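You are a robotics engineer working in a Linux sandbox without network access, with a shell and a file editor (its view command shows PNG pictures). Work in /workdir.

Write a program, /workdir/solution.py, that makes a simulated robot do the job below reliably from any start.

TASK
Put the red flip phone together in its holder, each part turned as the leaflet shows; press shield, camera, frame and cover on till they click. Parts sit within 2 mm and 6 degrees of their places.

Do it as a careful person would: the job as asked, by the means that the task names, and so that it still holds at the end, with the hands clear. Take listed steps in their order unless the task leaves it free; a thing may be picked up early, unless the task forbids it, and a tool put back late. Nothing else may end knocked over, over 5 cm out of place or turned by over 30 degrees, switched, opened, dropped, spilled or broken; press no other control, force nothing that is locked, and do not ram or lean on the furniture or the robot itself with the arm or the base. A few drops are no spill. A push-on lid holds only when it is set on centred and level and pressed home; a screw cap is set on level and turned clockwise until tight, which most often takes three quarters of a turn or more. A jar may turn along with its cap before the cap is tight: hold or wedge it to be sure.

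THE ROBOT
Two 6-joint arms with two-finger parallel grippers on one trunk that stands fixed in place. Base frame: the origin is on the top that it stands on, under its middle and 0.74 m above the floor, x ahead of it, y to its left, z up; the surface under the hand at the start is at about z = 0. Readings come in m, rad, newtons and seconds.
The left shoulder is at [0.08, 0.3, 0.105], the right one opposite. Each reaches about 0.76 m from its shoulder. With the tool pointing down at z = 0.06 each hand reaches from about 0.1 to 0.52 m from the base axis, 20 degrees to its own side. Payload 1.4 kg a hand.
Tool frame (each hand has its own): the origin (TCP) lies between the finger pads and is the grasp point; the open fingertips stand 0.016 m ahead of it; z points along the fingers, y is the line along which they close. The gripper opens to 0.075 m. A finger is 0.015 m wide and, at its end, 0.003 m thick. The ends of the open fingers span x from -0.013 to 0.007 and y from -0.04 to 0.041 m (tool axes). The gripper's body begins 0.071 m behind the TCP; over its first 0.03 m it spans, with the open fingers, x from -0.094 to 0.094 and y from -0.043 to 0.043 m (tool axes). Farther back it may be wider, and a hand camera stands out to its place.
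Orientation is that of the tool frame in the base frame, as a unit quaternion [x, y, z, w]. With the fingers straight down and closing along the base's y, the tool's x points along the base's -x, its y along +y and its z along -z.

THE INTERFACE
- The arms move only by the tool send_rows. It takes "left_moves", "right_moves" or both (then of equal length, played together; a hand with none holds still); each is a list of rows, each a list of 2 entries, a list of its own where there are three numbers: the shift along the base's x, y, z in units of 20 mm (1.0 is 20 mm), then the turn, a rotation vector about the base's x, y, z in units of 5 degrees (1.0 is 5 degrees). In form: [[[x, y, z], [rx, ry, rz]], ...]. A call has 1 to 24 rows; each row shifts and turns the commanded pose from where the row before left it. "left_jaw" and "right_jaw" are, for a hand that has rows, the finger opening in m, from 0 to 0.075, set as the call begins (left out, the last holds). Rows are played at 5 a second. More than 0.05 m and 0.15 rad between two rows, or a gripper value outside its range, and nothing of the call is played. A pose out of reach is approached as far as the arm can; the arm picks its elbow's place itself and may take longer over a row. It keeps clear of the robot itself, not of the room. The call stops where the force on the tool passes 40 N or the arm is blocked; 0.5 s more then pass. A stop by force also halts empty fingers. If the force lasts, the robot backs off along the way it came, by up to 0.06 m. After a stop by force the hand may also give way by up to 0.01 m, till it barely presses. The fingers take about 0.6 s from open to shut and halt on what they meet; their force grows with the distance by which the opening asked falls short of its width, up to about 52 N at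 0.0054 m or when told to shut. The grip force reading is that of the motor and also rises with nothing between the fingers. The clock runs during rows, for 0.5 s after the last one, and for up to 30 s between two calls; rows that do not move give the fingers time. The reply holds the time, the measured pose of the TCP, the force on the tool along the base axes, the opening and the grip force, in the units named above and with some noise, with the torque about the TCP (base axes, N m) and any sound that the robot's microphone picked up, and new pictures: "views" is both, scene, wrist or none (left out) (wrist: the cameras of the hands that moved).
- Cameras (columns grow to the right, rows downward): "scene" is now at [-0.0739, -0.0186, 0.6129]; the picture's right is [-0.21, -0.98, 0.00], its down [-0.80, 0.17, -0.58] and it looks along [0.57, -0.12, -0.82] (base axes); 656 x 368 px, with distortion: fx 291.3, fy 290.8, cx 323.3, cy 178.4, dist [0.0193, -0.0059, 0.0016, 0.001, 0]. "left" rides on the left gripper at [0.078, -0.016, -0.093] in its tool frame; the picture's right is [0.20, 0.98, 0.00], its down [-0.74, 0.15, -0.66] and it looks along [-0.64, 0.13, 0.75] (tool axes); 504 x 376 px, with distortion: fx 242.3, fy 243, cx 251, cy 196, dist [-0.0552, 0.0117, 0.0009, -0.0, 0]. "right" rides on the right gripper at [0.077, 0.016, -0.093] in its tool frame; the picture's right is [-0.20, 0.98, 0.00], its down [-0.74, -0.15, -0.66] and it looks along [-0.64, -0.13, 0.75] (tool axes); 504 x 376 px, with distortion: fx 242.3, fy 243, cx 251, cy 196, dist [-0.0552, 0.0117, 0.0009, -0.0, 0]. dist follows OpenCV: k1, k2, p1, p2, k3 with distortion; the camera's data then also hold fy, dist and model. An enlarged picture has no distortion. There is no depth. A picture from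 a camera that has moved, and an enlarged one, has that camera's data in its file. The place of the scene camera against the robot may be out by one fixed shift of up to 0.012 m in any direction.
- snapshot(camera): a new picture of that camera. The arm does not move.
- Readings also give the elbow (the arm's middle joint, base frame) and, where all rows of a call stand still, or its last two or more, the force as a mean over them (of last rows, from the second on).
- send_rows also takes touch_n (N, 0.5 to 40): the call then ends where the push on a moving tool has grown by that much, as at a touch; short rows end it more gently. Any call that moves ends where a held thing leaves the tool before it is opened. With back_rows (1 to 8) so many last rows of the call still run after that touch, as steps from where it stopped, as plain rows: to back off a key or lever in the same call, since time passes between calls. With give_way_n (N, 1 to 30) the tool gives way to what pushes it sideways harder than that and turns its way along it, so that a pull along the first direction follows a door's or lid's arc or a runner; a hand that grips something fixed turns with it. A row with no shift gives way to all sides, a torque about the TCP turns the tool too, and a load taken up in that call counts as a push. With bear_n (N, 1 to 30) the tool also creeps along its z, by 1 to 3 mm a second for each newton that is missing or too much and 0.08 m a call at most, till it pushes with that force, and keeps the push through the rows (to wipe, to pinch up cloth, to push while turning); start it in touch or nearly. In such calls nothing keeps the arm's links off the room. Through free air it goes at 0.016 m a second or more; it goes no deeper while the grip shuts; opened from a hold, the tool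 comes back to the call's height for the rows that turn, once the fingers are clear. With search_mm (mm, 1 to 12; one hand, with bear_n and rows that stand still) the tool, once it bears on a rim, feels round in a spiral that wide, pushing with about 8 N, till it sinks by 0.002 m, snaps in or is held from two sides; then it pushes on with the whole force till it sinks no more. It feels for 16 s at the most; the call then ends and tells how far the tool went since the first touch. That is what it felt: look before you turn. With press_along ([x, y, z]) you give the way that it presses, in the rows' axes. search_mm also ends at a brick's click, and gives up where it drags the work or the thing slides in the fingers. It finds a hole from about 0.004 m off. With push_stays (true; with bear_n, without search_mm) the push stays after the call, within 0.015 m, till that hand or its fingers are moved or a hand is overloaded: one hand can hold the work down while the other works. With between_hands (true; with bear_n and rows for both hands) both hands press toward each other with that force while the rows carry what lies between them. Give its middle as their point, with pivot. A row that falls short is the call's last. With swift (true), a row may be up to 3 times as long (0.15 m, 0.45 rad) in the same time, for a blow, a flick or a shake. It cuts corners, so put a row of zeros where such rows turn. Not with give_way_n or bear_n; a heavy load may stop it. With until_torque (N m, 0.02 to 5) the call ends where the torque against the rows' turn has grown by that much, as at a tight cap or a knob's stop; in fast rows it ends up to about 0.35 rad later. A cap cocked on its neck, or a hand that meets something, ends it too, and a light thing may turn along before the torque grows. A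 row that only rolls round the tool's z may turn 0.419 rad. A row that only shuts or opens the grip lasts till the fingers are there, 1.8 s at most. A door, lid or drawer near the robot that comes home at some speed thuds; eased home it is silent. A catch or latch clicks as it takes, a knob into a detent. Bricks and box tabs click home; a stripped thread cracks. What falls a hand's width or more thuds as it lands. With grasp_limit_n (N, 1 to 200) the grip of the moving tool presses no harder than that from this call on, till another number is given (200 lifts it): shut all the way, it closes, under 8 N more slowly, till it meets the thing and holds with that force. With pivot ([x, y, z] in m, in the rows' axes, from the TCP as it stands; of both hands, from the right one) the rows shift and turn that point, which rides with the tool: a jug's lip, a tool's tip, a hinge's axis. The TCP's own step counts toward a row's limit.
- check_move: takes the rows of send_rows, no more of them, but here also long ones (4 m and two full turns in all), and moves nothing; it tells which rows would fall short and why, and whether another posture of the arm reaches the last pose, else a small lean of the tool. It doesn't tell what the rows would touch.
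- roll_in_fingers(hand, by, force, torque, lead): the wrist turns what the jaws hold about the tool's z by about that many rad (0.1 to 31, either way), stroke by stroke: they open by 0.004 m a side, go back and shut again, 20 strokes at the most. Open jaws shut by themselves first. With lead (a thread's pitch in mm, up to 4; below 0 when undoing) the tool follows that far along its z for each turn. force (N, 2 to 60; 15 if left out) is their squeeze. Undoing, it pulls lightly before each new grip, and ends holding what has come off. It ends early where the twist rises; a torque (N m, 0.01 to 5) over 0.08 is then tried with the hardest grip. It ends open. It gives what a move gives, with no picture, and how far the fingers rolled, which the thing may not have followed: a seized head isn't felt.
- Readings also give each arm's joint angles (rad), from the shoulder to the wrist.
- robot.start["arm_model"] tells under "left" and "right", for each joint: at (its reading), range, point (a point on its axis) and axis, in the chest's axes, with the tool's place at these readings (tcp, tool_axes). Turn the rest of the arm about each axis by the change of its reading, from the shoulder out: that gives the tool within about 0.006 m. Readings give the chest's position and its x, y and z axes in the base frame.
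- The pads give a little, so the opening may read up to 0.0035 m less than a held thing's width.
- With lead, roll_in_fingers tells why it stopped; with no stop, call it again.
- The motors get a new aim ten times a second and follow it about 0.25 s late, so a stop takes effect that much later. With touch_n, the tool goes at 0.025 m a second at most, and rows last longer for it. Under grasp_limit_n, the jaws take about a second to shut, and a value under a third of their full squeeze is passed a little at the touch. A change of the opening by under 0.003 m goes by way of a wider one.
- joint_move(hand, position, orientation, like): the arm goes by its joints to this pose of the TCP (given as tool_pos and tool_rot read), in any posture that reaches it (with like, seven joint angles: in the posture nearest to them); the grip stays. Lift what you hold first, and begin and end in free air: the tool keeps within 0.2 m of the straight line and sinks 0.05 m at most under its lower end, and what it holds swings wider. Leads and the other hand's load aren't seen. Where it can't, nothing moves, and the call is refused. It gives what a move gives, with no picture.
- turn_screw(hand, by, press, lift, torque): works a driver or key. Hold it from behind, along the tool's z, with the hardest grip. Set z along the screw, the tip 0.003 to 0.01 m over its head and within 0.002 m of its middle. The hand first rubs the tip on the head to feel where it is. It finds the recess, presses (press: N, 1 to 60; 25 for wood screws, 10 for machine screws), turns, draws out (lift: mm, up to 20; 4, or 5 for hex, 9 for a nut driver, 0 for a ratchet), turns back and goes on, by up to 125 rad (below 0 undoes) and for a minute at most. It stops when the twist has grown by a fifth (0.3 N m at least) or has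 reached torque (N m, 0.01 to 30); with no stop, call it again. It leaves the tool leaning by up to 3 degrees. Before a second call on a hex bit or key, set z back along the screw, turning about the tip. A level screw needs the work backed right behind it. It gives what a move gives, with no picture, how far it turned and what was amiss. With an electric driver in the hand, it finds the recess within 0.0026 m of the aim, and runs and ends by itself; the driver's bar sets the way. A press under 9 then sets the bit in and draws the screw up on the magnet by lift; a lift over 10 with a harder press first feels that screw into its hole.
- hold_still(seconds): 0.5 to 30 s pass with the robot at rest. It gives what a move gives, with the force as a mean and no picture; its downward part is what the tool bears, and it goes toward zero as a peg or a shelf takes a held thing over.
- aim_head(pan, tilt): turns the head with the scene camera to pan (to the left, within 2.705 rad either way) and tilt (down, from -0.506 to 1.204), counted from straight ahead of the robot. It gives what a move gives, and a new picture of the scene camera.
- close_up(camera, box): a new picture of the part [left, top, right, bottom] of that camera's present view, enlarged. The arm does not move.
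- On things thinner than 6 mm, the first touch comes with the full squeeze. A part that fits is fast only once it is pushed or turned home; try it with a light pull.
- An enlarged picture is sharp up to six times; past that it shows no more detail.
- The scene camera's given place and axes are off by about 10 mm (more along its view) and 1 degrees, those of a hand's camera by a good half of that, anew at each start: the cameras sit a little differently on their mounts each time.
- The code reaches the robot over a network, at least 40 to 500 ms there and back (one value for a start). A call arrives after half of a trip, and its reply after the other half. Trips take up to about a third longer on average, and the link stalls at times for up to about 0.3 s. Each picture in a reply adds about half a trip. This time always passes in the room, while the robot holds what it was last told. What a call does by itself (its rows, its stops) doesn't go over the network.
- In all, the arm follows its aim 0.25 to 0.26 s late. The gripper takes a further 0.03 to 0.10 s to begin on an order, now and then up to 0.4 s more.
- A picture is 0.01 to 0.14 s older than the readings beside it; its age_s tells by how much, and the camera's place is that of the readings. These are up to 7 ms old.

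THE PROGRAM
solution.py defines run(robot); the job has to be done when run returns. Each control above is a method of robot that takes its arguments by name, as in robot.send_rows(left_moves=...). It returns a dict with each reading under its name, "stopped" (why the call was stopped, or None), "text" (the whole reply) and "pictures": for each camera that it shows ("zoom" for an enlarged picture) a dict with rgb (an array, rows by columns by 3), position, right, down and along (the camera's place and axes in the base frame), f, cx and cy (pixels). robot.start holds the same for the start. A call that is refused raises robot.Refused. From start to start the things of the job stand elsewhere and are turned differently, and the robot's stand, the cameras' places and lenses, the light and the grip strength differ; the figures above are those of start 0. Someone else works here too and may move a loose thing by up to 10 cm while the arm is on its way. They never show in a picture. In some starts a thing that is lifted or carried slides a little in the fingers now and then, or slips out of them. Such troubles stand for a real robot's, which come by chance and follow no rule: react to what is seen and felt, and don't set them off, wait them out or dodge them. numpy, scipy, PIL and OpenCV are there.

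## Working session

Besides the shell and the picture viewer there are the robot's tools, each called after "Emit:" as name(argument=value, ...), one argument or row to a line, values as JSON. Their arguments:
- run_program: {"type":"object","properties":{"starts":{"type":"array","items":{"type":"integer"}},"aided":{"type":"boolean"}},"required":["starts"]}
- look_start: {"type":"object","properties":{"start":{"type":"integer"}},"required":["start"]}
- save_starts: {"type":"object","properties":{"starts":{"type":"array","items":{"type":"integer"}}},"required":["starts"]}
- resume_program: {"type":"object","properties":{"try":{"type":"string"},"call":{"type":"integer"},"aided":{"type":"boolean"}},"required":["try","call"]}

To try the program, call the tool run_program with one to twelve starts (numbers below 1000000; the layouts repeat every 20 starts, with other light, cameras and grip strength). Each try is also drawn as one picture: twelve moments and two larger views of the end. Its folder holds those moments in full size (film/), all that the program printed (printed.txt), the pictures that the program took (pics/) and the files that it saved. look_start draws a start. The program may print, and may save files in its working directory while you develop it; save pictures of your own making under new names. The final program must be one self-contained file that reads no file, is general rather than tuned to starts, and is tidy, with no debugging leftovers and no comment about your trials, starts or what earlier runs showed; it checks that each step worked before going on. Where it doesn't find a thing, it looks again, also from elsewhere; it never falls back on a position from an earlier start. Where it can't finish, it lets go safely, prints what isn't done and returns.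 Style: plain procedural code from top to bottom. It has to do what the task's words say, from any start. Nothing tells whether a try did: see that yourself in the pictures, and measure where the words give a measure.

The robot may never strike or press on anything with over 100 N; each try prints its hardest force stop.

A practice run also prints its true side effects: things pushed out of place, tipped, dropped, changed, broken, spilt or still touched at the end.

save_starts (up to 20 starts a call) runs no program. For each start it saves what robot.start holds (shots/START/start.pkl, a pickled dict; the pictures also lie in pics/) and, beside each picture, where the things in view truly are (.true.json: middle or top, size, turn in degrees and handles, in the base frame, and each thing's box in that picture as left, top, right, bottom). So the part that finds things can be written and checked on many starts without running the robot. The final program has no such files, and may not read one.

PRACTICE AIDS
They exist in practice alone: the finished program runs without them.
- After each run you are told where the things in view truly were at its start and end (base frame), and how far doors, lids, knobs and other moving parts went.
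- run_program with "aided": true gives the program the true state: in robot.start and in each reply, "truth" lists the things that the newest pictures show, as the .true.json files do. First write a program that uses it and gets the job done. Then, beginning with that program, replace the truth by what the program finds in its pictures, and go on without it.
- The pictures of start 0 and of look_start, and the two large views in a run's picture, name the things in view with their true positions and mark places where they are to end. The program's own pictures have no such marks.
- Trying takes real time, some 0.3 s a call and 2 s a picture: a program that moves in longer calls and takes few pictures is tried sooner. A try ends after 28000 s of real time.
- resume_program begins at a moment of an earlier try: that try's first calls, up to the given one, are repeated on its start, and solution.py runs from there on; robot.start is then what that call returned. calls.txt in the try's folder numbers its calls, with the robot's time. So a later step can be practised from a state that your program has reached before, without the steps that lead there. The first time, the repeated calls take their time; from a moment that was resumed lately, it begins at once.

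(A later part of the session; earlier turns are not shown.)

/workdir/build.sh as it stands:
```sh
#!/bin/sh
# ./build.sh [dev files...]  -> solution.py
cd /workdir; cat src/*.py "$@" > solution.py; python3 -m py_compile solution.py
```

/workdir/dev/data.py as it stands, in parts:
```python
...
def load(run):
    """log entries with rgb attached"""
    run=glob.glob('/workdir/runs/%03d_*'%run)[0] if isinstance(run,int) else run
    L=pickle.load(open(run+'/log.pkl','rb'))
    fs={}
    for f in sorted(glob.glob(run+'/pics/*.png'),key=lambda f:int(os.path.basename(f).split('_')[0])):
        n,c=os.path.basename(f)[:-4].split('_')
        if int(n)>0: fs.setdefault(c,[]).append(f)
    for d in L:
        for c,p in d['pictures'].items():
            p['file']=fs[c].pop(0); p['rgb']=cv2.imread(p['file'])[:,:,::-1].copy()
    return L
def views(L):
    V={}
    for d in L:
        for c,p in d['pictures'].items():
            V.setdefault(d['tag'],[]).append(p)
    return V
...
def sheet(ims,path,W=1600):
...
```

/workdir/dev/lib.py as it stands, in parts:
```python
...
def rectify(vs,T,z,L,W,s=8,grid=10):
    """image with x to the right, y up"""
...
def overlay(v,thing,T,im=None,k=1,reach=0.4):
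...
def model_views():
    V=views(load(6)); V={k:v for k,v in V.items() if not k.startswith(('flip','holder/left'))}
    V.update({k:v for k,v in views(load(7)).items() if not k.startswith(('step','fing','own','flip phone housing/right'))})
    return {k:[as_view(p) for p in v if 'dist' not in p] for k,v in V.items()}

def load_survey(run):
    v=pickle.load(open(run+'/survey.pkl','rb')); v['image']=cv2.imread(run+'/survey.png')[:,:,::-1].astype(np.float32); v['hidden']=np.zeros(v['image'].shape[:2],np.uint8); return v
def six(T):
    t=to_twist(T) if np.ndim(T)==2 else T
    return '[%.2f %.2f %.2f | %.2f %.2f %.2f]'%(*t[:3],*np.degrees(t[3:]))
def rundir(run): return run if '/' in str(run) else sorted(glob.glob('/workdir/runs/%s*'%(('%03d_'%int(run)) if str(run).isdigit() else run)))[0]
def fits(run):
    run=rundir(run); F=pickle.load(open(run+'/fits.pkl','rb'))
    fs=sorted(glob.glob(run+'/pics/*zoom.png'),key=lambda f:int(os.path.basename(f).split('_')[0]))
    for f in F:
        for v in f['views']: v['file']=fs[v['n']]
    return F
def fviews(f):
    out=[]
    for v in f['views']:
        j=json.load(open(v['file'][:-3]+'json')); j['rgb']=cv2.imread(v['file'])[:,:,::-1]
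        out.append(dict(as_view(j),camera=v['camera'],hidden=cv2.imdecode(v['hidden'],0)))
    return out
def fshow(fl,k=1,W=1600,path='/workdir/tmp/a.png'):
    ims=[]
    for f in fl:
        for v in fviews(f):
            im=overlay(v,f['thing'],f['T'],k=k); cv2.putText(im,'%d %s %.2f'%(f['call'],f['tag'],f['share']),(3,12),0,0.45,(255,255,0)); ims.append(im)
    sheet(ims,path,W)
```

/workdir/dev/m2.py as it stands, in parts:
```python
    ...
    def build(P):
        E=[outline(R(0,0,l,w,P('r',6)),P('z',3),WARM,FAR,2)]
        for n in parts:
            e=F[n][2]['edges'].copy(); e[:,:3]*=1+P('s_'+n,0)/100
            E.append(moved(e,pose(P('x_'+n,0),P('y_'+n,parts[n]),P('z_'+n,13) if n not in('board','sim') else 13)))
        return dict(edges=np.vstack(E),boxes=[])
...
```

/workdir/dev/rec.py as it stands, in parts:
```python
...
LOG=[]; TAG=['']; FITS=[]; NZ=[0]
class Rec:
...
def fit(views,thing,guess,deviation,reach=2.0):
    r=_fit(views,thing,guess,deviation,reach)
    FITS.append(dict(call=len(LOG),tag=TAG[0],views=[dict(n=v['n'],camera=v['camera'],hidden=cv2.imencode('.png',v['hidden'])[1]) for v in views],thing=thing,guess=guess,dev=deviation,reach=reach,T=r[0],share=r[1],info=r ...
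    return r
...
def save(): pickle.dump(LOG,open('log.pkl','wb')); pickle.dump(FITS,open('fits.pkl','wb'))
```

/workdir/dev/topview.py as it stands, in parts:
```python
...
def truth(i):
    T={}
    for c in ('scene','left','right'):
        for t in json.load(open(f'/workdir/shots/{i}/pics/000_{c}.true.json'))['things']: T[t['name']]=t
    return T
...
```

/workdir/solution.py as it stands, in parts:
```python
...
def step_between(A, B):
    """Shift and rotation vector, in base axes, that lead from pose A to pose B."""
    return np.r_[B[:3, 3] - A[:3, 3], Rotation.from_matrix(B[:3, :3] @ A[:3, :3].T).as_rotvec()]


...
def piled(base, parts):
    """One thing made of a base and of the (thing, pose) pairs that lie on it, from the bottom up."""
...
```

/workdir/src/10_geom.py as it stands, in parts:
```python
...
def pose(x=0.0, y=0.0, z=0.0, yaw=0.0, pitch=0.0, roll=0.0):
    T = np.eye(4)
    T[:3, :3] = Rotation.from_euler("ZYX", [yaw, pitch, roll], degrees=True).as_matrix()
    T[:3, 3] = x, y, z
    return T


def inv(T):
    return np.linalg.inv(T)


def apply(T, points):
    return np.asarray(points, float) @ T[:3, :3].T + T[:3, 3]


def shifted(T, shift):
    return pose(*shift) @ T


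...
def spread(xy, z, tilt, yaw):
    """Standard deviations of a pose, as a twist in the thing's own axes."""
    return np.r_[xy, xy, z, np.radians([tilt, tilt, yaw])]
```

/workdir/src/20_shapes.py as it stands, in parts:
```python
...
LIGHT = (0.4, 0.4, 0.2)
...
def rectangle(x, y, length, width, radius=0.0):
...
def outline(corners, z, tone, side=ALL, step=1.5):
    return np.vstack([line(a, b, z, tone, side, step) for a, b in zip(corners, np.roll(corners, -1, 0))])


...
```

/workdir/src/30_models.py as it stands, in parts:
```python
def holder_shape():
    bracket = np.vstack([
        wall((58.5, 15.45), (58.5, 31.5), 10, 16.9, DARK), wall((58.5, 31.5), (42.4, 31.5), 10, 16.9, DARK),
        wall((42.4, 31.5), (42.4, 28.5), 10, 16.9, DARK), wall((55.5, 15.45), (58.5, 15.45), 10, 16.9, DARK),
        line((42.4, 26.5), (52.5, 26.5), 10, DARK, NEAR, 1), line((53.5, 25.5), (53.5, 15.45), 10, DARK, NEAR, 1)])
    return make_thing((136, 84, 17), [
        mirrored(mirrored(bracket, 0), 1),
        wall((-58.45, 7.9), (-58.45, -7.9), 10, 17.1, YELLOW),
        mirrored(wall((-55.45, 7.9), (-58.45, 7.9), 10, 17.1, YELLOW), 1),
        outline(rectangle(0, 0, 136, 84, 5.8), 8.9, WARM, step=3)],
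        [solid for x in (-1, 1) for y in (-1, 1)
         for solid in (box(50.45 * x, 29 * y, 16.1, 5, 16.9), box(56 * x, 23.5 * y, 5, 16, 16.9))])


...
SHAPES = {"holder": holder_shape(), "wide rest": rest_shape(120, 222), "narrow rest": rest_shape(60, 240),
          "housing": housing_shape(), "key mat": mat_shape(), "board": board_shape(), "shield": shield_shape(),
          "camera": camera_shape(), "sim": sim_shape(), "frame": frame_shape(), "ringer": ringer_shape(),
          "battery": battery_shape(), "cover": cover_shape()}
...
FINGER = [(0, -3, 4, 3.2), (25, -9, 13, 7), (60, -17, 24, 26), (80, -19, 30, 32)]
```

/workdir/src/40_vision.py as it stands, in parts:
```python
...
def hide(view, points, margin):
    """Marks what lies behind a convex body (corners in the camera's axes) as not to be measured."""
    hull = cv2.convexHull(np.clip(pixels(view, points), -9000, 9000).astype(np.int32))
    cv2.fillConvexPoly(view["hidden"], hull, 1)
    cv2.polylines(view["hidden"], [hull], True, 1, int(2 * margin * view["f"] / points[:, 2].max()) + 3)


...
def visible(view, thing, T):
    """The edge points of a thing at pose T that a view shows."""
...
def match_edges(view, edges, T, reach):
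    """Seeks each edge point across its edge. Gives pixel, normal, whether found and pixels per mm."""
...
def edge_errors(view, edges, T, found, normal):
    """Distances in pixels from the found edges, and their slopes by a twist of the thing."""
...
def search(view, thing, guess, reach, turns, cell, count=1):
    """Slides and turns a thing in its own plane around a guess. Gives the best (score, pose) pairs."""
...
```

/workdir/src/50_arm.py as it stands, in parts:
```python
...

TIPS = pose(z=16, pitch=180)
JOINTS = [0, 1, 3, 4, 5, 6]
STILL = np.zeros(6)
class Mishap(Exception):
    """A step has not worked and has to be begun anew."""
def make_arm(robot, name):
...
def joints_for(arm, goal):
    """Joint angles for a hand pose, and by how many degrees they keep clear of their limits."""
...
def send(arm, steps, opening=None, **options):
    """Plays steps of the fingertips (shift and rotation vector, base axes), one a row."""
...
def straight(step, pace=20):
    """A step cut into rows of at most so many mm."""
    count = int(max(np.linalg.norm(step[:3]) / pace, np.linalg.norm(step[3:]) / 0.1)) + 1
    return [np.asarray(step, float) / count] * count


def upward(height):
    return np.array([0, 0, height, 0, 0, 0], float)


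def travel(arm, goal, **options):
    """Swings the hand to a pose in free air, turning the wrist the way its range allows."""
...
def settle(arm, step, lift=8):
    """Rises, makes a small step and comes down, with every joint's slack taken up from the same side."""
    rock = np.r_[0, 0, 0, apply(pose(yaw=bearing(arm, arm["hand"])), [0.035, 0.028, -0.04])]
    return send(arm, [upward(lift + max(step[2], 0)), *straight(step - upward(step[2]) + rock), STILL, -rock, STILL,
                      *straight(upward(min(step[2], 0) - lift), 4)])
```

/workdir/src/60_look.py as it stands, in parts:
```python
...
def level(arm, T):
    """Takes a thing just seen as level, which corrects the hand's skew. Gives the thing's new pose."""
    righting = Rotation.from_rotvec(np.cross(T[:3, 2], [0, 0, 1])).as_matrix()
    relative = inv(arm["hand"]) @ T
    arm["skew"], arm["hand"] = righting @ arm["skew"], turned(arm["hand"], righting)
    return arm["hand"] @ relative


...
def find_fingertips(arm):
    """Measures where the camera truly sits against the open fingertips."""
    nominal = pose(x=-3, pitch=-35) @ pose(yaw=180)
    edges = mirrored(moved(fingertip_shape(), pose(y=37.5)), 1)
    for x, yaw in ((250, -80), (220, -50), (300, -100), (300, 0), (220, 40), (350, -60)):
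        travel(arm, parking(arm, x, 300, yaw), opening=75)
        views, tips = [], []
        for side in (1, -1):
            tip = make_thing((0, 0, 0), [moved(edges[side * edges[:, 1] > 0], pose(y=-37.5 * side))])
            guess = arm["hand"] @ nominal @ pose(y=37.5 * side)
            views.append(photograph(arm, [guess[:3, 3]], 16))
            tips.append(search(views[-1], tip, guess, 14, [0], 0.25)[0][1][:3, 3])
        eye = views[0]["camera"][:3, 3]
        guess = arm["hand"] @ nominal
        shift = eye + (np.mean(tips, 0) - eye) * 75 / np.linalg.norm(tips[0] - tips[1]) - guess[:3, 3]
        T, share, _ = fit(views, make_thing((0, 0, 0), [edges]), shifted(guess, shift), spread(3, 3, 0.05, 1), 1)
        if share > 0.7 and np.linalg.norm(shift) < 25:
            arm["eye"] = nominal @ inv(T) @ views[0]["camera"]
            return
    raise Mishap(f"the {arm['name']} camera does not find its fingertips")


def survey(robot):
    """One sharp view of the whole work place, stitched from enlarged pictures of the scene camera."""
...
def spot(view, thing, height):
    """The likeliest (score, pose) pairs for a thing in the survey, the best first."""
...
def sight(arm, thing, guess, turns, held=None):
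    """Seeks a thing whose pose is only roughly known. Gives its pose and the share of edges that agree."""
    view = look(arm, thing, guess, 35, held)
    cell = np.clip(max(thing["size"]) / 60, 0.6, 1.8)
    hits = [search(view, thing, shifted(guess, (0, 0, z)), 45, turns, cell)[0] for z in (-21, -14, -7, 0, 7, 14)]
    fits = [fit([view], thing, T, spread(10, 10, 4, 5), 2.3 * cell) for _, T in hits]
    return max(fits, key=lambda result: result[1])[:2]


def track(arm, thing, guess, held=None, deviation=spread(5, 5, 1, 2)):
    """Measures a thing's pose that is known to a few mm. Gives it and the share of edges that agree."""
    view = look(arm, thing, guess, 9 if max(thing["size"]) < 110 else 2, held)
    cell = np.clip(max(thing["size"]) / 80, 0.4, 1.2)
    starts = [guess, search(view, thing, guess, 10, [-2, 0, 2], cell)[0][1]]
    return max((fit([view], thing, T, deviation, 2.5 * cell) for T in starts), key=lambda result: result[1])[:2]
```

View /workdir/tmp/a.png

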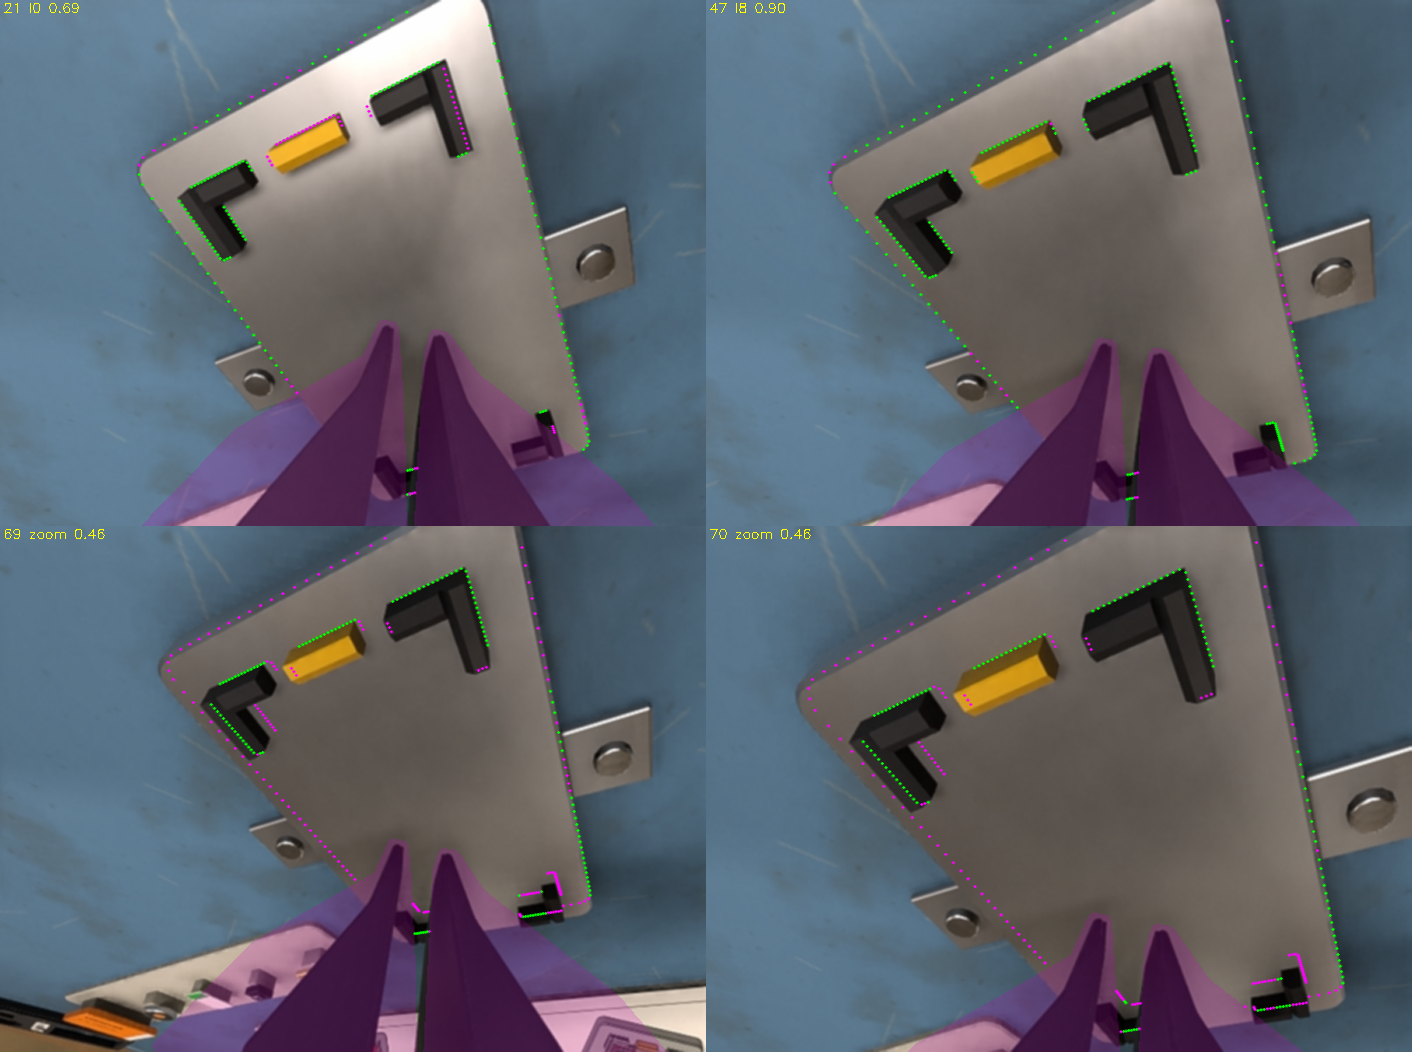

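```bash
cd /workdir/dev && cat > v.py <<'E'
from lib import *
import time
F=fits(12); th=SHAPES['holder']; L=pickle.load(open(rundir(12)+'/log.pkl','rb'))
first={}
for f in F[1:]: first.setdefault(f['call'],f)
nominal=pose(x=-3, pitch=-35) @ pose(yaw=180); eye=nominal@inv(F[0]['T'])@F[0]['views'][0]['camera']
for c,f in list(first.items())[1:]:
    v=fviews(f)[0]; g=search(v,th,f['guess'],10,[-2,0,2],1.2)[0][1]; t=time.time()
    R=[fit([v],th,g,spread(6,6,2,3),r) for r in (6,4,3,2)]; t=time.time()-t
    ray=g[:3,3]-v['camera'][:3,3]
    R2=[fit([v],th,search(v,th,shifted(g,ray*k),6,[-2,0,2],1.2)[0][1],spread(6,6,2,3),3) for k in (-.06,-.03,.03,.06)]
    T,s,I=max(R+R2,key=lambda r:r[1]); C=np.sqrt(np.diag(np.linalg.inv(I)))
    fs=[]
    for k in (0.96,0.98,1,1.02,1.04):
        v2=dict(v,f=v['f']*k); M=inv(v['camera'])@T; M[2,3]*=k; T2=fit([v2],th,v['camera']@M,spread(6,6,2,3),1.4)[0]
        e=visible(v2,th,T2); a,n,ok,sc=match_edges(v2,e,T2,.5); fs.append(np.median(np.abs(edge_errors(v2,e,T2,a,n)[0][ok])))
    print(c,f['tag'],np.array([r[1] for r in R]),np.array([r[1] for r in R2]),six(pose(0,0,-10,35)@inv(T)@v['camera']@inv(eye)),np.array(fs))
print(C*[1,1,1,57,57,57],t/4)
ims=[]
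v=fviews(first[69])[0]; H=v['camera']@inv(eye)
ims.append(rectify([v],H@pose(-3,0,0,0,-103)@pose(40,0,0),0,90,100,5,10))
sheet(ims,'/workdir/tmp/a.png')
E
python3 v.py
```

```text
15 l0 [0.67 0.67 0.67 0.67] [0.67 0.66 0.67 0.63] [-3.21 4.50 14.28 | 0.11 -0.81 0.05] [0.32 0.28 0.37 0.25 0.45]
17 l0 [0.7  0.71 0.71 0.71] [0.72 0.73 0.71 0.73] [1.11 0.89 1.89 | 0.38 -0.40 -0.05] [0.29 0.22 0.18 0.25 0.22]
19 l0 [0.73 0.74 0.73 0.73] [0.66 0.73 0.73 0.74] [-1.38 0.33 3.34 | 1.23 -0.28 0.19] [0.27 0.25 0.23 0.25 0.31]
21 l0 [0.65 0.65 0.66 0.65] [0.62 0.66 0.66 0.65] [-1.74 -0.06 4.73 | 2.86 0.33 0.06] [0.37 0.32 0.38 0.28 0.28]
23 l0 [0.67 0.67 0.67 0.67] [0.67 0.67 0.67 0.6 ] [-1.82 0.89 2.36 | -1.28 0.05 0.13] [0.3  0.24 0.22 0.3  0.36]
25 l0 [0.69 0.69 0.75 0.69] [0.58 0.69 0.68 0.6 ] [-1.34 0.40 1.76 | -0.53 -0.03 0.31] [0.29 0.21 0.25 0.23 0.18]
28 l-8 [0.73 0.73 0.73 0.73] [0.73 0.73 0.73 0.7 ] [-1.41 -0.56 13.52 | 3.09 11.00 0.09] [0.25 0.32 0.17 0.27 0.18]
30 l-8 [0.72 0.73 0.73 0.73] [0.73 0.72 0.73 0.73] [-1.85 -0.32 3.36 | 1.92 11.41 0.53] [0.23 0.27 0.2  0.28 0.36]
32 l-8 [0.69 0.69 0.69 0.69] [0.69 0.69 0.69 0.69] [-0.46 0.23 3.29 | 1.83 11.51 0.06] [0.19 0.16 0.19 0.28 0.4 ]
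34 l-8 [0.68 0.68 0.68 0.68] [0.68 0.68 0.68 0.68] [-0.50 0.20 3.19 | 1.37 11.49 0.30] [0.17 0.27 0.19 0.27 0.36]
36 l-8 [0.68 0.68 0.68 0.68] [0.68 0.68 0.68 0.68] [-0.52 0.21 3.12 | 1.32 11.39 0.32] [0.2  0.27 0.22 0.32 0.4 ]
38 l-8 [0.67 0.67 0.67 0.67] [0.67 0.67 0.67 0.67] [-0.52 0.21 3.13 | 1.23 11.35 0.31] [0.21 0.29 0.21 0.27 0.35]
41 l8 [0.93 0.93 0.93 0.67] [0.93 0.93 0.55 0.45] [-7.05 1.89 9.25 | -0.14 -9.64 -0.24] [0.3  0.24 0.12 0.27 0.23]
43 l8 [0.9 0.9 0.9 0.9] [0.47 0.9  0.9  0.56] [-0.01 -0.46 3.15 | -0.22 -8.09 -0.08] [0.28 0.23 0.11 0.24 0.16]
45 l8 [0.88 0.88 0.88 0.88] [0.47 0.88 0.88 0.5 ] [-0.23 0.22 3.18 | 0.10 -8.07 0.19] [0.21 0.26 0.09 0.2  0.31]
47 l8 [0.89 0.89 0.9  0.89] [0.47 0.89 0.89 0.75] [-0.11 0.59 1.94 | -0.17 -8.08 0.39] [0.27 0.23 0.1  0.27 0.17]
49 l8 [0.89 0.89 0.89 0.89] [0.46 0.89 0.89 0.8 ] [-0.13 0.64 1.96 | -0.25 -8.24 0.42] [0.29 0.24 0.11 0.29 0.28]
51 l8 [0.9 0.9 0.9 0.9] [0.45 0.43 0.9  0.81] [-0.12 0.64 1.93 | -0.34 -8.54 0.43] [0.28 0.24 0.1  0.27 0.2 ]
54 l16 [0.94 0.94 0.71 0.71] [0.94 0.94 0.46 0.4 ] [-5.90 2.01 10.36 | 1.04 -14.52 -0.13] [0.36 0.34 0.15 0.26 0.33]
56 l16 [0.95 0.95 0.95 0.95] [0.95 0.95 0.95 0.73] [-1.59 0.65 2.20 | -0.83 -14.55 0.34] [0.34 0.31 0.17 0.29 0.31]
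58 l16 [0.96 0.96 0.96 0.96] [0.62 0.96 0.96 0.77] [0.20 0.25 2.20 | -0.20 -16.00 -0.10] [0.34 0.31 0.19 0.33 0.31]
60 l16 [0.96 0.96 0.96 0.96] [0.64 0.96 0.96 0.96] [0.20 0.23 2.19 | -0.26 -16.22 -0.10] [0.33 0.33 0.19 0.35 0.35]
62 l16 [0.95 0.95 0.95 0.95] [0.64 0.95 0.95 0.95] [0.19 0.25 2.20 | -0.37 -16.58 -0.09] [0.36 0.32 0.18 0.33 0.35]
64 l16 [0.93 0.94 0.94 0.94] [0.64 0.93 0.94 0.94] [0.19 0.27 2.19 | -0.42 -16.76 -0.08] [0.33 0.32 0.18 0.32 0.34]
68 zoom [0.96 0.96 0.47 0.46] [0.96 0.7  0.36 0.36] [2.55 -0.50 11.76 | -0.29 -16.21 -0.03] [0.29 0.26 0.13 0.29 0.24]
69 zoom [0.95 0.95 0.76 0.71] [0.95 0.95 0.46 0.44] [2.56 -0.47 11.81 | -0.27 -16.26 -0.01] [0.27 0.26 0.13 0.3  0.24]
70 zoom [0.95 0.95 0.78 0.67] [0.95 0.95 0.46 0.36] [2.58 -0.51 11.79 | -0.27 -16.22 -0.02] [0.32 0.23 0.15 0.26 0.26]
71 zoom [0.81 0.81 0.81 0.45] [0.81 0.81 0.32 0.29] [2.62 -0.55 11.77 | -0.26 -16.20 -0.06] [0.29 0.3  0.2  0.27 0.31]
72 zoom [0.84 0.37 0.37 0.41] [0.84 0.84 0.24 0.24] [2.70 -0.54 11.64 | -0.29 -16.25 -0.05] [0.21 0.17 0.11 0.11 0.15]
[0.06 0.03 0.06 0.07 0.05 0.03] 0.01662302017211914
```

View /workdir/tmp/a.png

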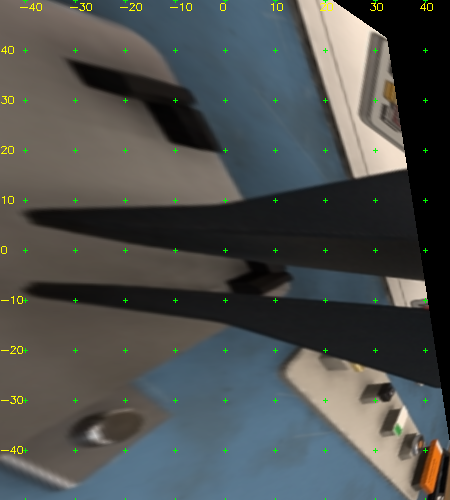

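```bash
cd /workdir/dev && sed -i 's/^FINGER = .*/FINGER = [(0, -3, 4, 3.2), (39, -12, 17, 7.5), (80, -21, 34, 23)]/' ../src/30_models.py && cat > v.py <<'E'
from lib import *
F=fits(12); th=SHAPES['holder']
best={}
for f in F:
    if f['call'] not in best or f['share']>best[f['call']]['share']: best[f['call']]=f
ims=[]
for c in (47,58):
    f=best[c]; v=fviews(f)
    for y in (52,-52): ims.append(rectify(v,f['T']@pose(0,y),2,36,32,8,5))
V=model_views(); ks,Ts,_=pickle.load(open('/workdir/tmp/fit_holder2.pkl','rb'))
for i in (1,3):
    for y in (52,-52): ims.append(rectify(V[ks[i]],Ts[i]@pose(0,y),2,36,32,8,5))
sheet(ims,'/workdir/tmp/a.png',1200)
E
python3 v.py
```

```text
(no output)
```

View /workdir/tmp/a.png

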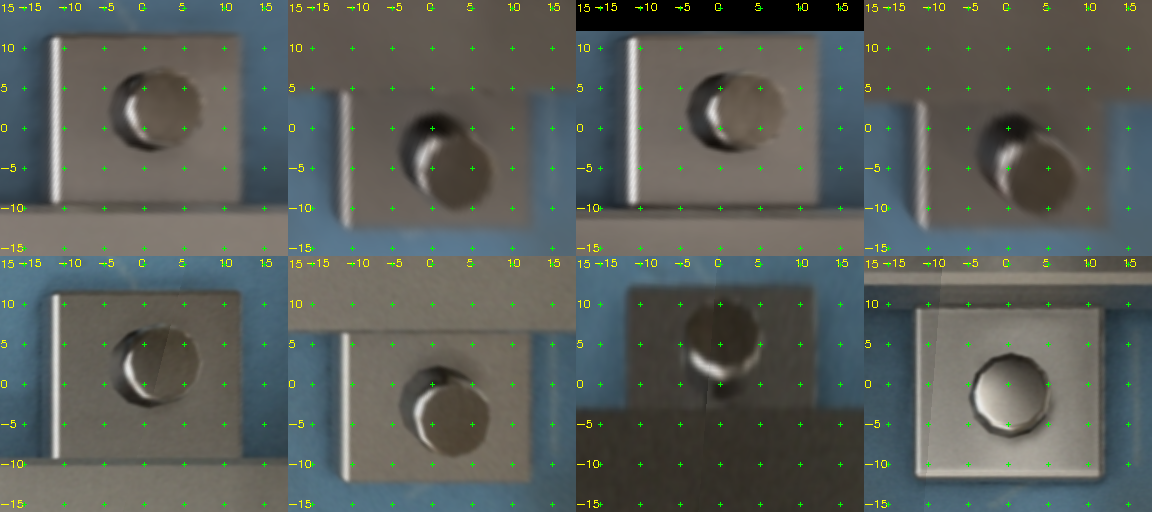

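```bash
cd /workdir/dev && cat >> lib.py <<'E'
def mask_fingers(v,eye,opening):
    v['hidden'][:]=0
    for side in (1, -1):
        for sections in zip(FINGER, FINGER[1:]):
            hide(v, apply(inv(eye), [[x, side * (opening / 2 + y), z] for z, x0, x1, t in sections for x in (x0, x1) for y in (0, t)]), 0.5)
E
cat > v.py <<'E'
from lib import *
F=fits(12); th=SHAPES['holder']
first={}
for f in F[1:]: first.setdefault(f['call'],f)
nominal=pose(x=-3, pitch=-35) @ pose(yaw=180); eye=nominal@inv(F[0]['T'])@F[0]['views'][0]['camera']
E=th['edges'][th['edges'][:,2]!=8.9]
A=dict(th,edges=np.vstack([E,outline(rectangle(0,0,136,84,5.8),8.9,(.7,0,-.7),step=6)]))
B=dict(th,edges=np.vstack([A['edges'],outline(rectangle(0,0,133.6,81.6,4.8),10,LIGHT,step=10)]))
for c in (15,17,19,21,23,25,28,32,34,38,47,58,69):
    f=first[c]; v=fviews(f)[0]; mask_fingers(v,eye,12); g=search(v,th,f['guess'],10,[-2,0,2],1.2)[0][1]; o=''
    for m in (th,A,B):
        R=[fit([v],m,g,spread(6,6,2,3),r) for r in (6,3)]
        T,s,I=max(R,key=lambda r:r[1]); o+=' %s %s'%(np.array([r[1] for r in R]),six(pose(0,0,-10,35)@inv(T)@v['camera']@inv(eye)))
    print(c,o)
E
python3 v.py
```

```text
15  [0.68 0.68] [-3.16 4.43 14.28 | 0.28 -0.64 0.09] [0.81 0.81] [-2.46 4.29 13.09 | 0.76 -1.16 0.62] [0.8 0.8] [-2.43 4.27 13.01 | 0.77 -1.21 0.62]
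17  [0.73 0.73] [1.11 0.89 1.86 | 0.43 -0.29 -0.04] [0.78 0.78] [1.09 0.89 1.83 | 0.56 -0.13 -0.03] [0.76 0.76] [1.12 0.87 1.75 | 0.54 -0.21 -0.03]
19  [0.68 0.68] [-1.79 0.88 2.52 | -0.81 0.70 0.06] [0.79 0.79] [-1.34 0.34 1.86 | 0.00 0.73 0.16] [0.77 0.77] [-1.29 0.31 1.76 | -0.04 0.59 0.14]
21  [0.73 0.73] [-1.73 0.72 2.48 | -0.85 0.59 0.03] [0.81 0.81] [-1.33 0.33 1.76 | -0.27 0.33 0.24] [0.78 0.78] [-1.30 0.32 1.69 | -0.28 0.26 0.23]
23  [0.66 0.66] [-1.81 0.86 2.37 | -1.11 0.25 0.15] [0.79 0.79] [-1.34 0.35 1.69 | -0.34 0.18 0.25] [0.77 0.77] [-1.30 0.32 1.60 | -0.38 0.05 0.25]
25  [0.67 0.66] [-1.80 0.85 2.41 | -1.15 0.22 0.15] [0.8 0.8] [-1.31 0.33 1.69 | -0.41 0.13 0.25] [0.78 0.79] [-1.28 0.32 1.62 | -0.43 0.04 0.24]
28  [0.72 0.72] [-1.96 -0.14 13.86 | 1.14 7.90 -0.15] [0.85 0.85] [-1.91 -0.19 13.81 | 1.44 8.20 -0.11] [0.86 0.86] [-1.91 -0.19 13.70 | 1.40 8.09 -0.12]
32  [0.7 0.7] [-0.42 0.19 3.48 | 1.94 11.31 0.01] [0.86 0.86] [-0.44 0.26 3.57 | 0.34 8.93 -0.19] [0.83 0.83] [-0.42 0.26 3.48 | 0.24 8.73 -0.20]
34  [0.7 0.7] [-0.47 0.17 3.35 | 1.42 11.28 0.26] [0.85 0.85] [-0.49 0.24 3.46 | -0.13 8.85 0.07] [0.85 0.85] [-0.47 0.23 3.34 | -0.24 8.65 0.06]
38  [0.7 0.7] [-0.49 0.18 3.25 | 1.26 11.19 0.26] [0.85 0.85] [-0.50 0.24 3.38 | -0.28 8.74 0.08] [0.83 0.83] [-0.47 0.23 3.25 | -0.43 8.47 0.05]
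47  [0.9 0.9] [-0.11 0.59 1.98 | -0.13 -8.09 0.39] [0.92 0.92] [-0.12 0.59 2.00 | -0.08 -8.05 0.39] [0.87 0.87] [-0.10 0.58 1.98 | -0.07 -8.07 0.39]
58  [0.95 0.95] [0.19 0.25 2.23 | -0.16 -16.00 -0.10] [0.94 0.94] [0.15 0.27 2.29 | -0.19 -16.00 -0.10] [0.89 0.89] [0.18 0.26 2.26 | -0.18 -16.01 -0.10]
69  [0.96 0.74] [2.56 -0.48 11.82 | -0.25 -16.23 -0.01] [0.96 0.75] [2.54 -0.47 11.85 | -0.22 -16.24 -0.01] [0.91 0.71] [2.57 -0.47 11.82 | -0.20 -16.24 -0.00]
```

```bash
cd /workdir/dev && sed -i 's/outline(rectangle(0, 0, 136, 84, 5.8), 8.9, WARM, step=3)/outline(rectangle(0, 0, 136, 84, 5.8), 8.9, (0.7, 0, -0.7), step=6)/' ../src/30_models.py && cat > v.py <<'E'
from lib import *
F=fits(12); th=SHAPES['holder']
first={}
for f in F[1:]: first.setdefault(f['call'],f)
nominal=pose(x=-3, pitch=-35) @ pose(yaw=180); eye=nominal@inv(F[0]['T'])@F[0]['views'][0]['camera']
f=first[34]; v=fviews(f)[0]; mask_fingers(v,eye,12); T=fit([v],th,f['guess'],spread(6,6,2,3),6)[0]
ims=[overlay(v,th,T,k=1.5)]
V=views(load(7))
for t in ('fing/right/0/5/20','fing/right/45/5/20','fing/left/0/5/20'):
    if t in V: ims.append(V[t][0]['rgb'][:,100:400])
sheet(ims,'/workdir/tmp/a.png',1700)
E
python3 v.py
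```

```text
(no output)
```

View /workdir/tmp/a.png

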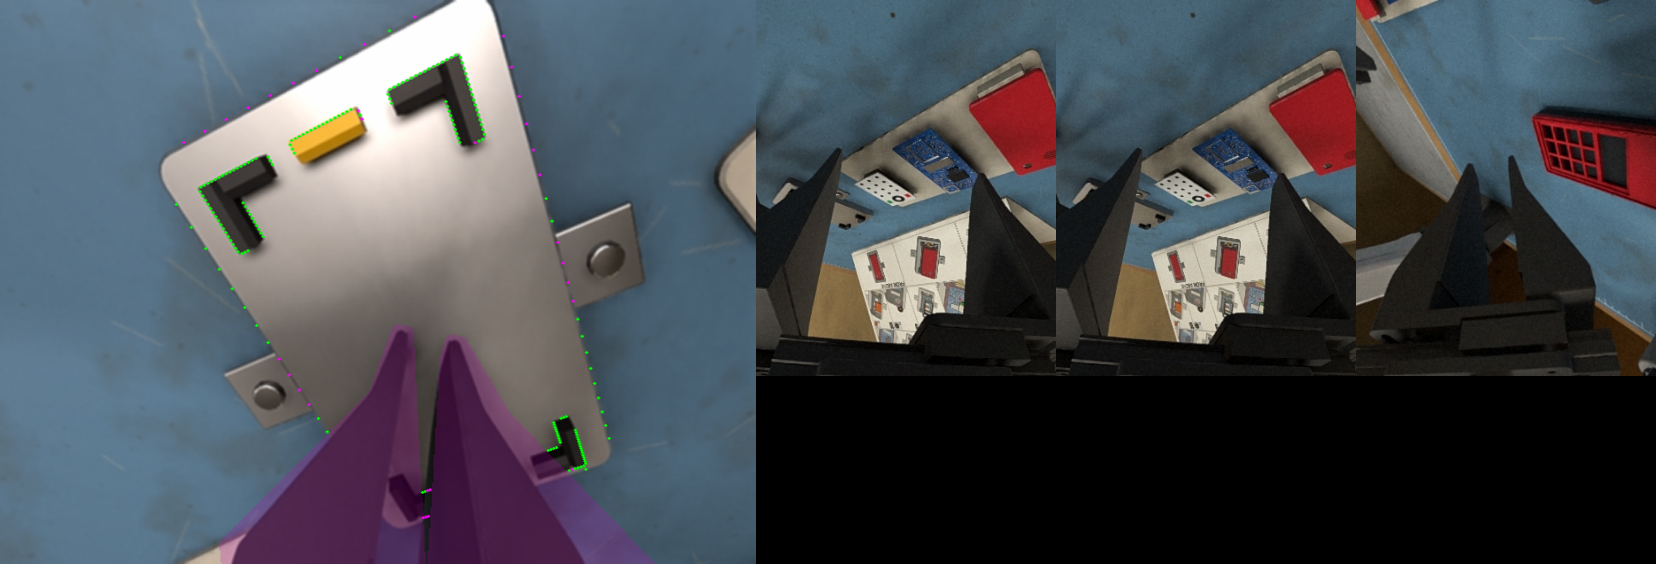

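```bash
cd /workdir
python3 - <<'E'
p='/workdir/src/60_look.py'; s=open(p).read()
s=s.replace("nominal = pose(x=-3, pitch=-35) @ pose(yaw=180)","nominal = pose(-5.8, 0, 1.7, pitch=-35) @ pose(yaw=180)")
s=s.replace('''    starts = [guess, search(view, thing, guess, 10, [-2, 0, 2], cell)[0][1]]
    return max((fit([view], thing, T, deviation, 2.5 * cell) for T in starts), key=lambda result: result[1])[:2]
''','''    found = search(view, thing, guess, 10, [-2, 0, 2], cell)[0][1]
    fits = [fit([view], thing, T, deviation, reach * cell) for T, reach in ((guess, 2), (found, 2), (found, 5))]
    return max(fits, key=lambda result: result[1])[:2]
''').replace("spread(10, 10, 4, 5), 2.3 * cell","spread(10, 10, 4, 5), 3.5 * cell")
open(p,'w').write(s)
p='/workdir/src/30_models.py'; s=open(p).read()
s=s.replace("FINGER = [(0, -3, 4, 3.2), (39, -12, 17, 7.5), (80, -21, 34, 23)]","FINGER = [(1.7, -5.8, 6, 3.2), (41, -15, 14, 7), (82, -24, 32, 21)]")
open(p,'w').write(s)
p='/workdir/src/50_arm.py'; s=open(p).read()
s=s.replace("TIPS = pose(z=16, pitch=180)","TIPS = pose(-3, 0, 16, pitch=180)")
open(p,'w').write(s)
E
cat > src/70_work.py <<'E'
# ---------------------------------------------------------------- the job
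# In the leaflet's order: what a part sits on and where; where the fingertips take it (x, height over
# its underside); its squeeze in N; how far above its seat the fingertips meet a rim; whether it clicks.

PARTS = {
    "housing": dict(base="holder", seat=pose(0, 0, 10), grip=(0, 4), squeeze=25, drop=0, clicks=False),
    "key mat": dict(base="housing", seat=pose(-14, 0, 7.5), grip=(0, 1.5), squeeze=10, drop=4, clicks=False),
    "board": dict(base="housing", seat=pose(0, 0, 11.5), grip=(0, -1), squeeze=10, drop=2.5, clicks=False),
    "shield": dict(base="board", seat=pose(22, 6, 1), grip=(0, 0.8), squeeze=12, drop=0, clicks=True),
    "camera": dict(base="board", seat=pose(40, -13, 1), grip=(0, 2), squeeze=12, drop=0, clicks=True),
    "sim": dict(base="board", seat=pose(-31, 0, 1), grip=(0, -1), squeeze=6, drop=3.1, clicks=False),
    "frame": dict(base="housing", seat=pose(0, 0, 11.5), grip=(2, 3), squeeze=25, drop=0, clicks=True),
    "ringer": dict(base="frame", seat=pose(35.1, 9.6, 4.9), grip=(0, 1.5), squeeze=12, drop=2.6, clicks=False),
    "battery": dict(base="frame", seat=pose(-20.6, 0, 3), grip=(0, 2.7), squeeze=15, drop=3.3, clicks=False),
    "cover": dict(base="frame", seat=pose(0, 0, 6.7), grip=(0, 1), squeeze=15, drop=0, clicks=True),
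}
CARRY = 62  # height of the fingertips between places


def assembly(job):
    """The holder with the parts that are seated so far."""
    return piled(SHAPES["holder"], [(SHAPES[name], T) for name, T in job["seated"].items() if name != "holder"])


def seat_of(job, name):
    """A part's place in the holder's axes."""
    return job["seated"][PARTS[name]["base"]] @ PARTS[name]["seat"]


def at_height(T, height):
    return shifted(T, (0, 0, height - T[2, 3]))


def grasp_of(name, lean, turn=0):
    """The hand's pose in a part's axes."""
    x, z = PARTS[name]["grip"]
    return pose(x, 0, z + 2.5 * np.sin(np.radians(lean)), turn, -lean)


def follow(arm, thing, guess, held=None):
    """The pose of a level thing that was seen a moment ago."""
    T, share = track(arm, thing, guess, held)
    if share < 0.4:
        raise Mishap("lost sight of the work")
    return level(arm, T)


def pick_up(arm, name, T, grasp):
    """Takes a part that the hand hovers over. Gives its pose in the hand."""
    thing = SHAPES[name]
    for height, tolerance in ((thing["size"][2] + 6, [2, 2, 3, 1.5, 1.5, 2]), (0, [1.2, 0.8, 0.5, 0.6, 1, 1])):
        for _ in range(8):
            error = step_between(arm["hand"], shifted(T @ grasp, (0, 0, height)))
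            note("pick", height, error, arm)
            if (np.abs(np.r_[error[:3] @ T[:3, :3], np.degrees(error[3:] @ T[:3, :3])]) < tolerance).all():
                break
            settle(arm, error * (1 if np.linalg.norm(error[:3]) > 2 else 0.7))
            T = follow(arm, thing, T)
    held = inv(arm["hand"]) @ T
    send(arm, [STILL] * 8, opening=0, grasp_limit_n=PARTS[name]["squeeze"])
    note("shut", arm["opening"], held, arm)
    send(arm, straight(upward(10), 4) + straight(upward(CARRY - 10 - arm["hand"][2, 3]), 12) + [STILL])
    held = in_hand(arm, name, held)
    note("held", arm["opening"], held, arm)
    return held


def in_hand(arm, name, held):
    T, share = track(arm, SHAPES[name], arm["hand"] @ held, deviation=spread(3, 3, 3, 3))
    if share < 0.4 or arm["opening"] < SHAPES[name]["size"][1] - 5:
        raise Mishap(f"the {name} is not in the hand")
    return inv(arm["hand"]) @ T


def set_in(job, arm, name, held):
    """Carries a part over its seat and lets it down."""
    thing, stack, part = SHAPES[name], assembly(job), PARTS[name]
    seat = seat_of(job, name)
    travel(arm, at_height(job["holder"] @ seat @ inv(held), CARRY))
    holder, share = sight(arm, stack, job["holder"], range(-8, 9, 2), apply(held, thing["corners"]))
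    holder = level(arm, holder)
    for height, tolerance in ((14, [1, 1, 2, 0.6, 0.6, 0.5]), (part["drop"] + 0.4, [0.35, 0.35, 0.8, 0.6, 0.8, 0.3])):
        for _ in range(10):
            held = in_hand(arm, name, held)
            error = step_between(arm["hand"] @ held, shifted(holder @ seat, (0, 0, height)))
            note("set", height, error, arm, held)
            if (np.abs(np.r_[error[:3], np.degrees(error[3:]) * thing["size"][0] / 100]) < tolerance).all():
                break
            error = step_between(arm["hand"], shifted(holder @ seat @ inv(held), (0, 0, height)))
            if arm["force"][2] > 7:
                error[2] = 0
            settle(arm, error * (1 if np.linalg.norm(error[:3]) > 2 else 0.7))
            holder = follow(arm, stack, holder, apply(held, thing["corners"]))
    send(arm, [STILL] * 4, opening=thing["size"][1] + 6)
    send(arm, straight(upward(25), 6) + [STILL])
    send(arm, [STILL] * 2, opening=75)
    holder = follow(arm, stack, holder, apply(inv(arm["hand"]) @ holder @ seat, thing["corners"]))
    T, share = track(arm, thing, holder @ seat)
    note("result", share, inv(holder @ seat) @ T, arm)
    job["seated"][name] = inv(holder) @ T
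    return holder


E
cat >> dev/rec.py <<'E'
def note(what,v,e,arm,held=None):
    sh={}
    for f in FITS[-6:]: sh[f['call']]=max(sh.get(f['call'],0),f['share'])
    print(len(LOG),what,'%.2f'%v,six(e),'Fz%.0f'%arm['force'][2],' '.join('%.2f'%s for s in sh.values()),six(held) if held is not None else '')
LONG={'housing':'flip phone housing','key mat':'key mat','board':'circuit board','sim':'sim card','ringer':'ringer','battery':'flat battery','shield':'shield can','camera':'camera module','frame':'middle frame','cover':'battery cover'}
E
cat > dev/e9.py <<'E'
def run(robot):
    robot=Rec(robot)
    try:
        w=survey(robot); job=dict(holder=spot(w,SHAPES['holder'],0)[0][1],seated={'holder':np.eye(4)})
        arm=make_arm(robot,'left'); find_fingertips(arm)
        for name in ('housing','key mat','board'):
            TAG[0]=name; print('==',name); th=SHAPES[name]; T=spot(w,th,0 if name=='housing' else 13)[0][1]
            for lean in range(2,25,2):
                g=grasp_of(name,lean)
                if min(joints_for(arm,at_height(P@g,CARRY))[1] for P in (T,job['holder']@seat_of(job,name)))>9: break
            print('lean',lean)
            travel(arm,at_height(T@g,CARRY),opening=th['size'][1]+16)
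            T,s=sight(arm,th,T,range(-9,10,3)); T=level(arm,T)
            held=pick_up(arm,name,T,g)
            set_in(job,arm,name,held); print(robot.truth[LONG[name]])
            send(arm,straight(upward(15)))
    except Exception: traceback.print_exc()
    save()
E
./build.sh dev/rec.py dev/e9.py
```

```text
(no output)
```

Emit:
run_program(
  starts=[0],
  aided=true,
)

```text
start 0: the program ran to its end; ended at 31 s after 20 calls; force stops 0; side effects: none; picture: runs/013_start0/film.png
truly, at the start (base frame, m): flip phone housing middle [0.221, 0.077, 0.007], turned 175.0 degrees; key mat middle [0.397, 0.161, 0.015], turned -99.0 degrees; circuit board middle [0.41, 0.24, 0.015], turned -99.0 degrees; sim card middle [0.376, -0.192, 0.013], turned -89.0 degrees; ringer middle [0.377, -0.242, 0.015], turned -89.0 degrees; flat battery middle [0.378, -0.301, 0.016], turned -89.0 degrees; shield can middle [0.374, -0.099, 0.014], turned -89.0 degrees; camera module middle [0.375, -0.147, 0.016], turned -89.0 degrees; middle frame middle [0.123, -0.116, 0.005], turned 134.0 degrees; battery cover middle [0.423, 0.323, 0.015], turned -99.0 degrees; wide parts rest middle [0.41, 0.24, 0.007], turned -99.0 degrees; narrow parts rest middle [0.376, -0.203, 0.007], turned -89.0 degrees; case hood middle [0.41, 0.565, 0.04], turned -90.0 degrees; leaflet middle [0.621, 0.039, 0.133], turned -89.0 degrees; board rest middle [0.46, 0.675, 0.007], turned -90.0 degrees
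truly, at the end (base frame, m): flip phone housing middle [0.225, 0.076, 0.007], turned 175.0 degrees; key mat middle [0.397, 0.161, 0.015], turned -99.0 degrees; circuit board middle [0.41, 0.24, 0.015], turned -99.0 degrees; sim card middle [0.376, -0.192, 0.013], turned -89.0 degrees; ringer middle [0.377, -0.242, 0.015], turned -89.0 degrees; flat battery middle [0.378, -0.301, 0.016], turned -89.0 degrees; shield can middle [0.374, -0.099, 0.014], turned -89.0 degrees; camera module middle [0.375, -0.147, 0.016], turned -89.0 degrees; middle frame middle [0.123, -0.116, 0.005], turned 134.0 degrees; battery cover middle [0.423, 0.323, 0.015], turned -99.0 degrees; narrow parts rest middle [0.376, -0.203, 0.007], turned -89.0 degrees; wide parts rest middle [0.41, 0.24, 0.007], turned -99.0 degrees; leaflet middle [0.621, 0.039, 0.133], turned -89.0 degrees
== housing
lean 24
13 pick 19.00 [1.14 -6.66 -35.87 | -1.80 0.73 2.58] Fz3 0.80 
15 pick 19.00 [0.47 0.01 1.02 | -0.03 -0.05 0.25] Fz1 0.80 0.81 
15 pick 0.00 [0.47 0.01 -17.98 | -0.03 -0.05 0.25] Fz1 0.80 0.81 
17 pick 0.00 [-0.40 0.09 -0.40 | -0.03 0.14 0.05] Fz3 0.81 0.79 
18 shut 51.50 [-2.26 -0.42 -4.93 | -0.13 23.96 0.08] Fz-0 0.81 0.79 
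   ! 19 send_rows ['stopped in row 8 (left hand): the held thing left the tool; the commanded pose is now the measured one']
Traceback (most recent call last):
  File "solution.py", line 843, in run
    held=pick_up(arm,name,T,g)
  File "solution.py", line 752, in pick_up
    held = in_hand(arm, name, held)
  File "solution.py", line 760, in in_hand
    raise Mishap(f"the {name} is not in the hand")
<run_path>.Mishap: the housing is not in the hand
```

```bash
cd /workdir/dev && cat > v.py <<'E'
from lib import *
class R: start=pickle.load(open('/workdir/shots/0/start.pkl','rb'))
a=make_arm(R,'left')
for P in (pose(219,75,0,-96),pose(372,21,10),pose(390,-75,10)):
  for z in (25,45,62):
    print(P[:2,3],z,[(l,round(joints_for(a,at_height(P@grasp_of('housing',l),z))[1])) for l in range(0,25,4)])
L=pickle.load(open(rundir(13)+'/log.pkl','rb'))
for d in L[15:19]: print({k:v for k,v in d.items() if k.startswith('left') and 'elbow' not in k or k=='clock'})
F=fits(13); fshow([F[-6],F[-1]])
E
python3 v.py
```

```text
[219.  75.] 25 [(0, 31), (4, 34), (8, 37), (12, 40), (16, 43), (20, 46), (24, 44)]
[219.  75.] 45 [(0, 26), (4, 30), (8, 33), (12, 36), (16, 38), (20, 41), (24, 44)]
[219.  75.] 62 [(0, 23), (4, 26), (8, 29), (12, 32), (16, 34), (20, 37), (24, 40)]
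[372.  21.] 25 [(0, 16), (4, 21), (8, 26), (12, 31), (16, 35), (20, 40), (24, 45)]
[372.  21.] 45 [(0, 11), (4, 17), (8, 22), (12, 27), (16, 31), (20, 36), (24, 40)]
[372.  21.] 62 [(0, 7), (4, 13), (8, 18), (12, 23), (16, 28), (20, 32), (24, 37)]
[390. -75.] 25 [(0, -90), (4, -90), (8, 1), (12, 12), (16, 19), (20, 25), (24, 30)]
[390. -75.] 45 [(0, -90), (4, -90), (8, -90), (12, 5), (16, 13), (20, 20), (24, 26)]
[390. -75.] 62 [(0, -90), (4, -90), (8, -90), (12, -90), (16, 8), (20, 15), (24, 22)]
{'clock': 24.9, 'left_tool_pos': [0.2209, 0.0819, 0.0232], 'left_tool_rot': [0.714, 0.665, -0.158, 0.149], 'left_ft_force': [-1.1, 0.3, 3.0], 'left_wrist_torque': [0.1, -0.02, -0.05], 'left_grip_width': 0.068, 'left_finger_force': 0.2, 'left_joint angles': [0.857, -0.093, 0.0, 2.334, 0.579, 1.269, -0.737], "left joints allow a turn about the tool's z of": [1.222, -2.967]}
{}
{'clock': 28.3, 'left_tool_pos': [0.2214, 0.0808, 0.0223], 'left_tool_rot': [0.713, 0.666, -0.16, 0.149], 'left_ft_force': [-0.2, -1.1, -0.2], 'left_mean force': [-0.71, 0.52, 0.63], 'left_wrist_torque': [-0.01, -0.02, 0.02], 'left_grip_width': 0.0515, 'left_finger_force': 25.2, 'left_joint angles': [0.857, -0.087, 0.0, 2.334, 0.574, 1.265, -0.733], "left joints allow a turn about the tool's z of": [1.222, -2.967]}
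{'clock': 31.2, 'left_tool_pos': [0.2227, 0.0797, 0.0734], 'left_tool_rot': [0.713, 0.665, -0.161, 0.153], 'left_ft_force': [0.6, 0.2, -0.5], 'left_wrist_torque': [0.01, -0.02, -0.03], 'left_grip_width': 0.022, 'left_finger_force': 0.1, 'left_joint angles': [0.853, -0.155, 0.0, 2.18, 0.787, 1.264, -0.737], "left joints allow a turn about the tool's z of": [1.222, -2.967]}
```

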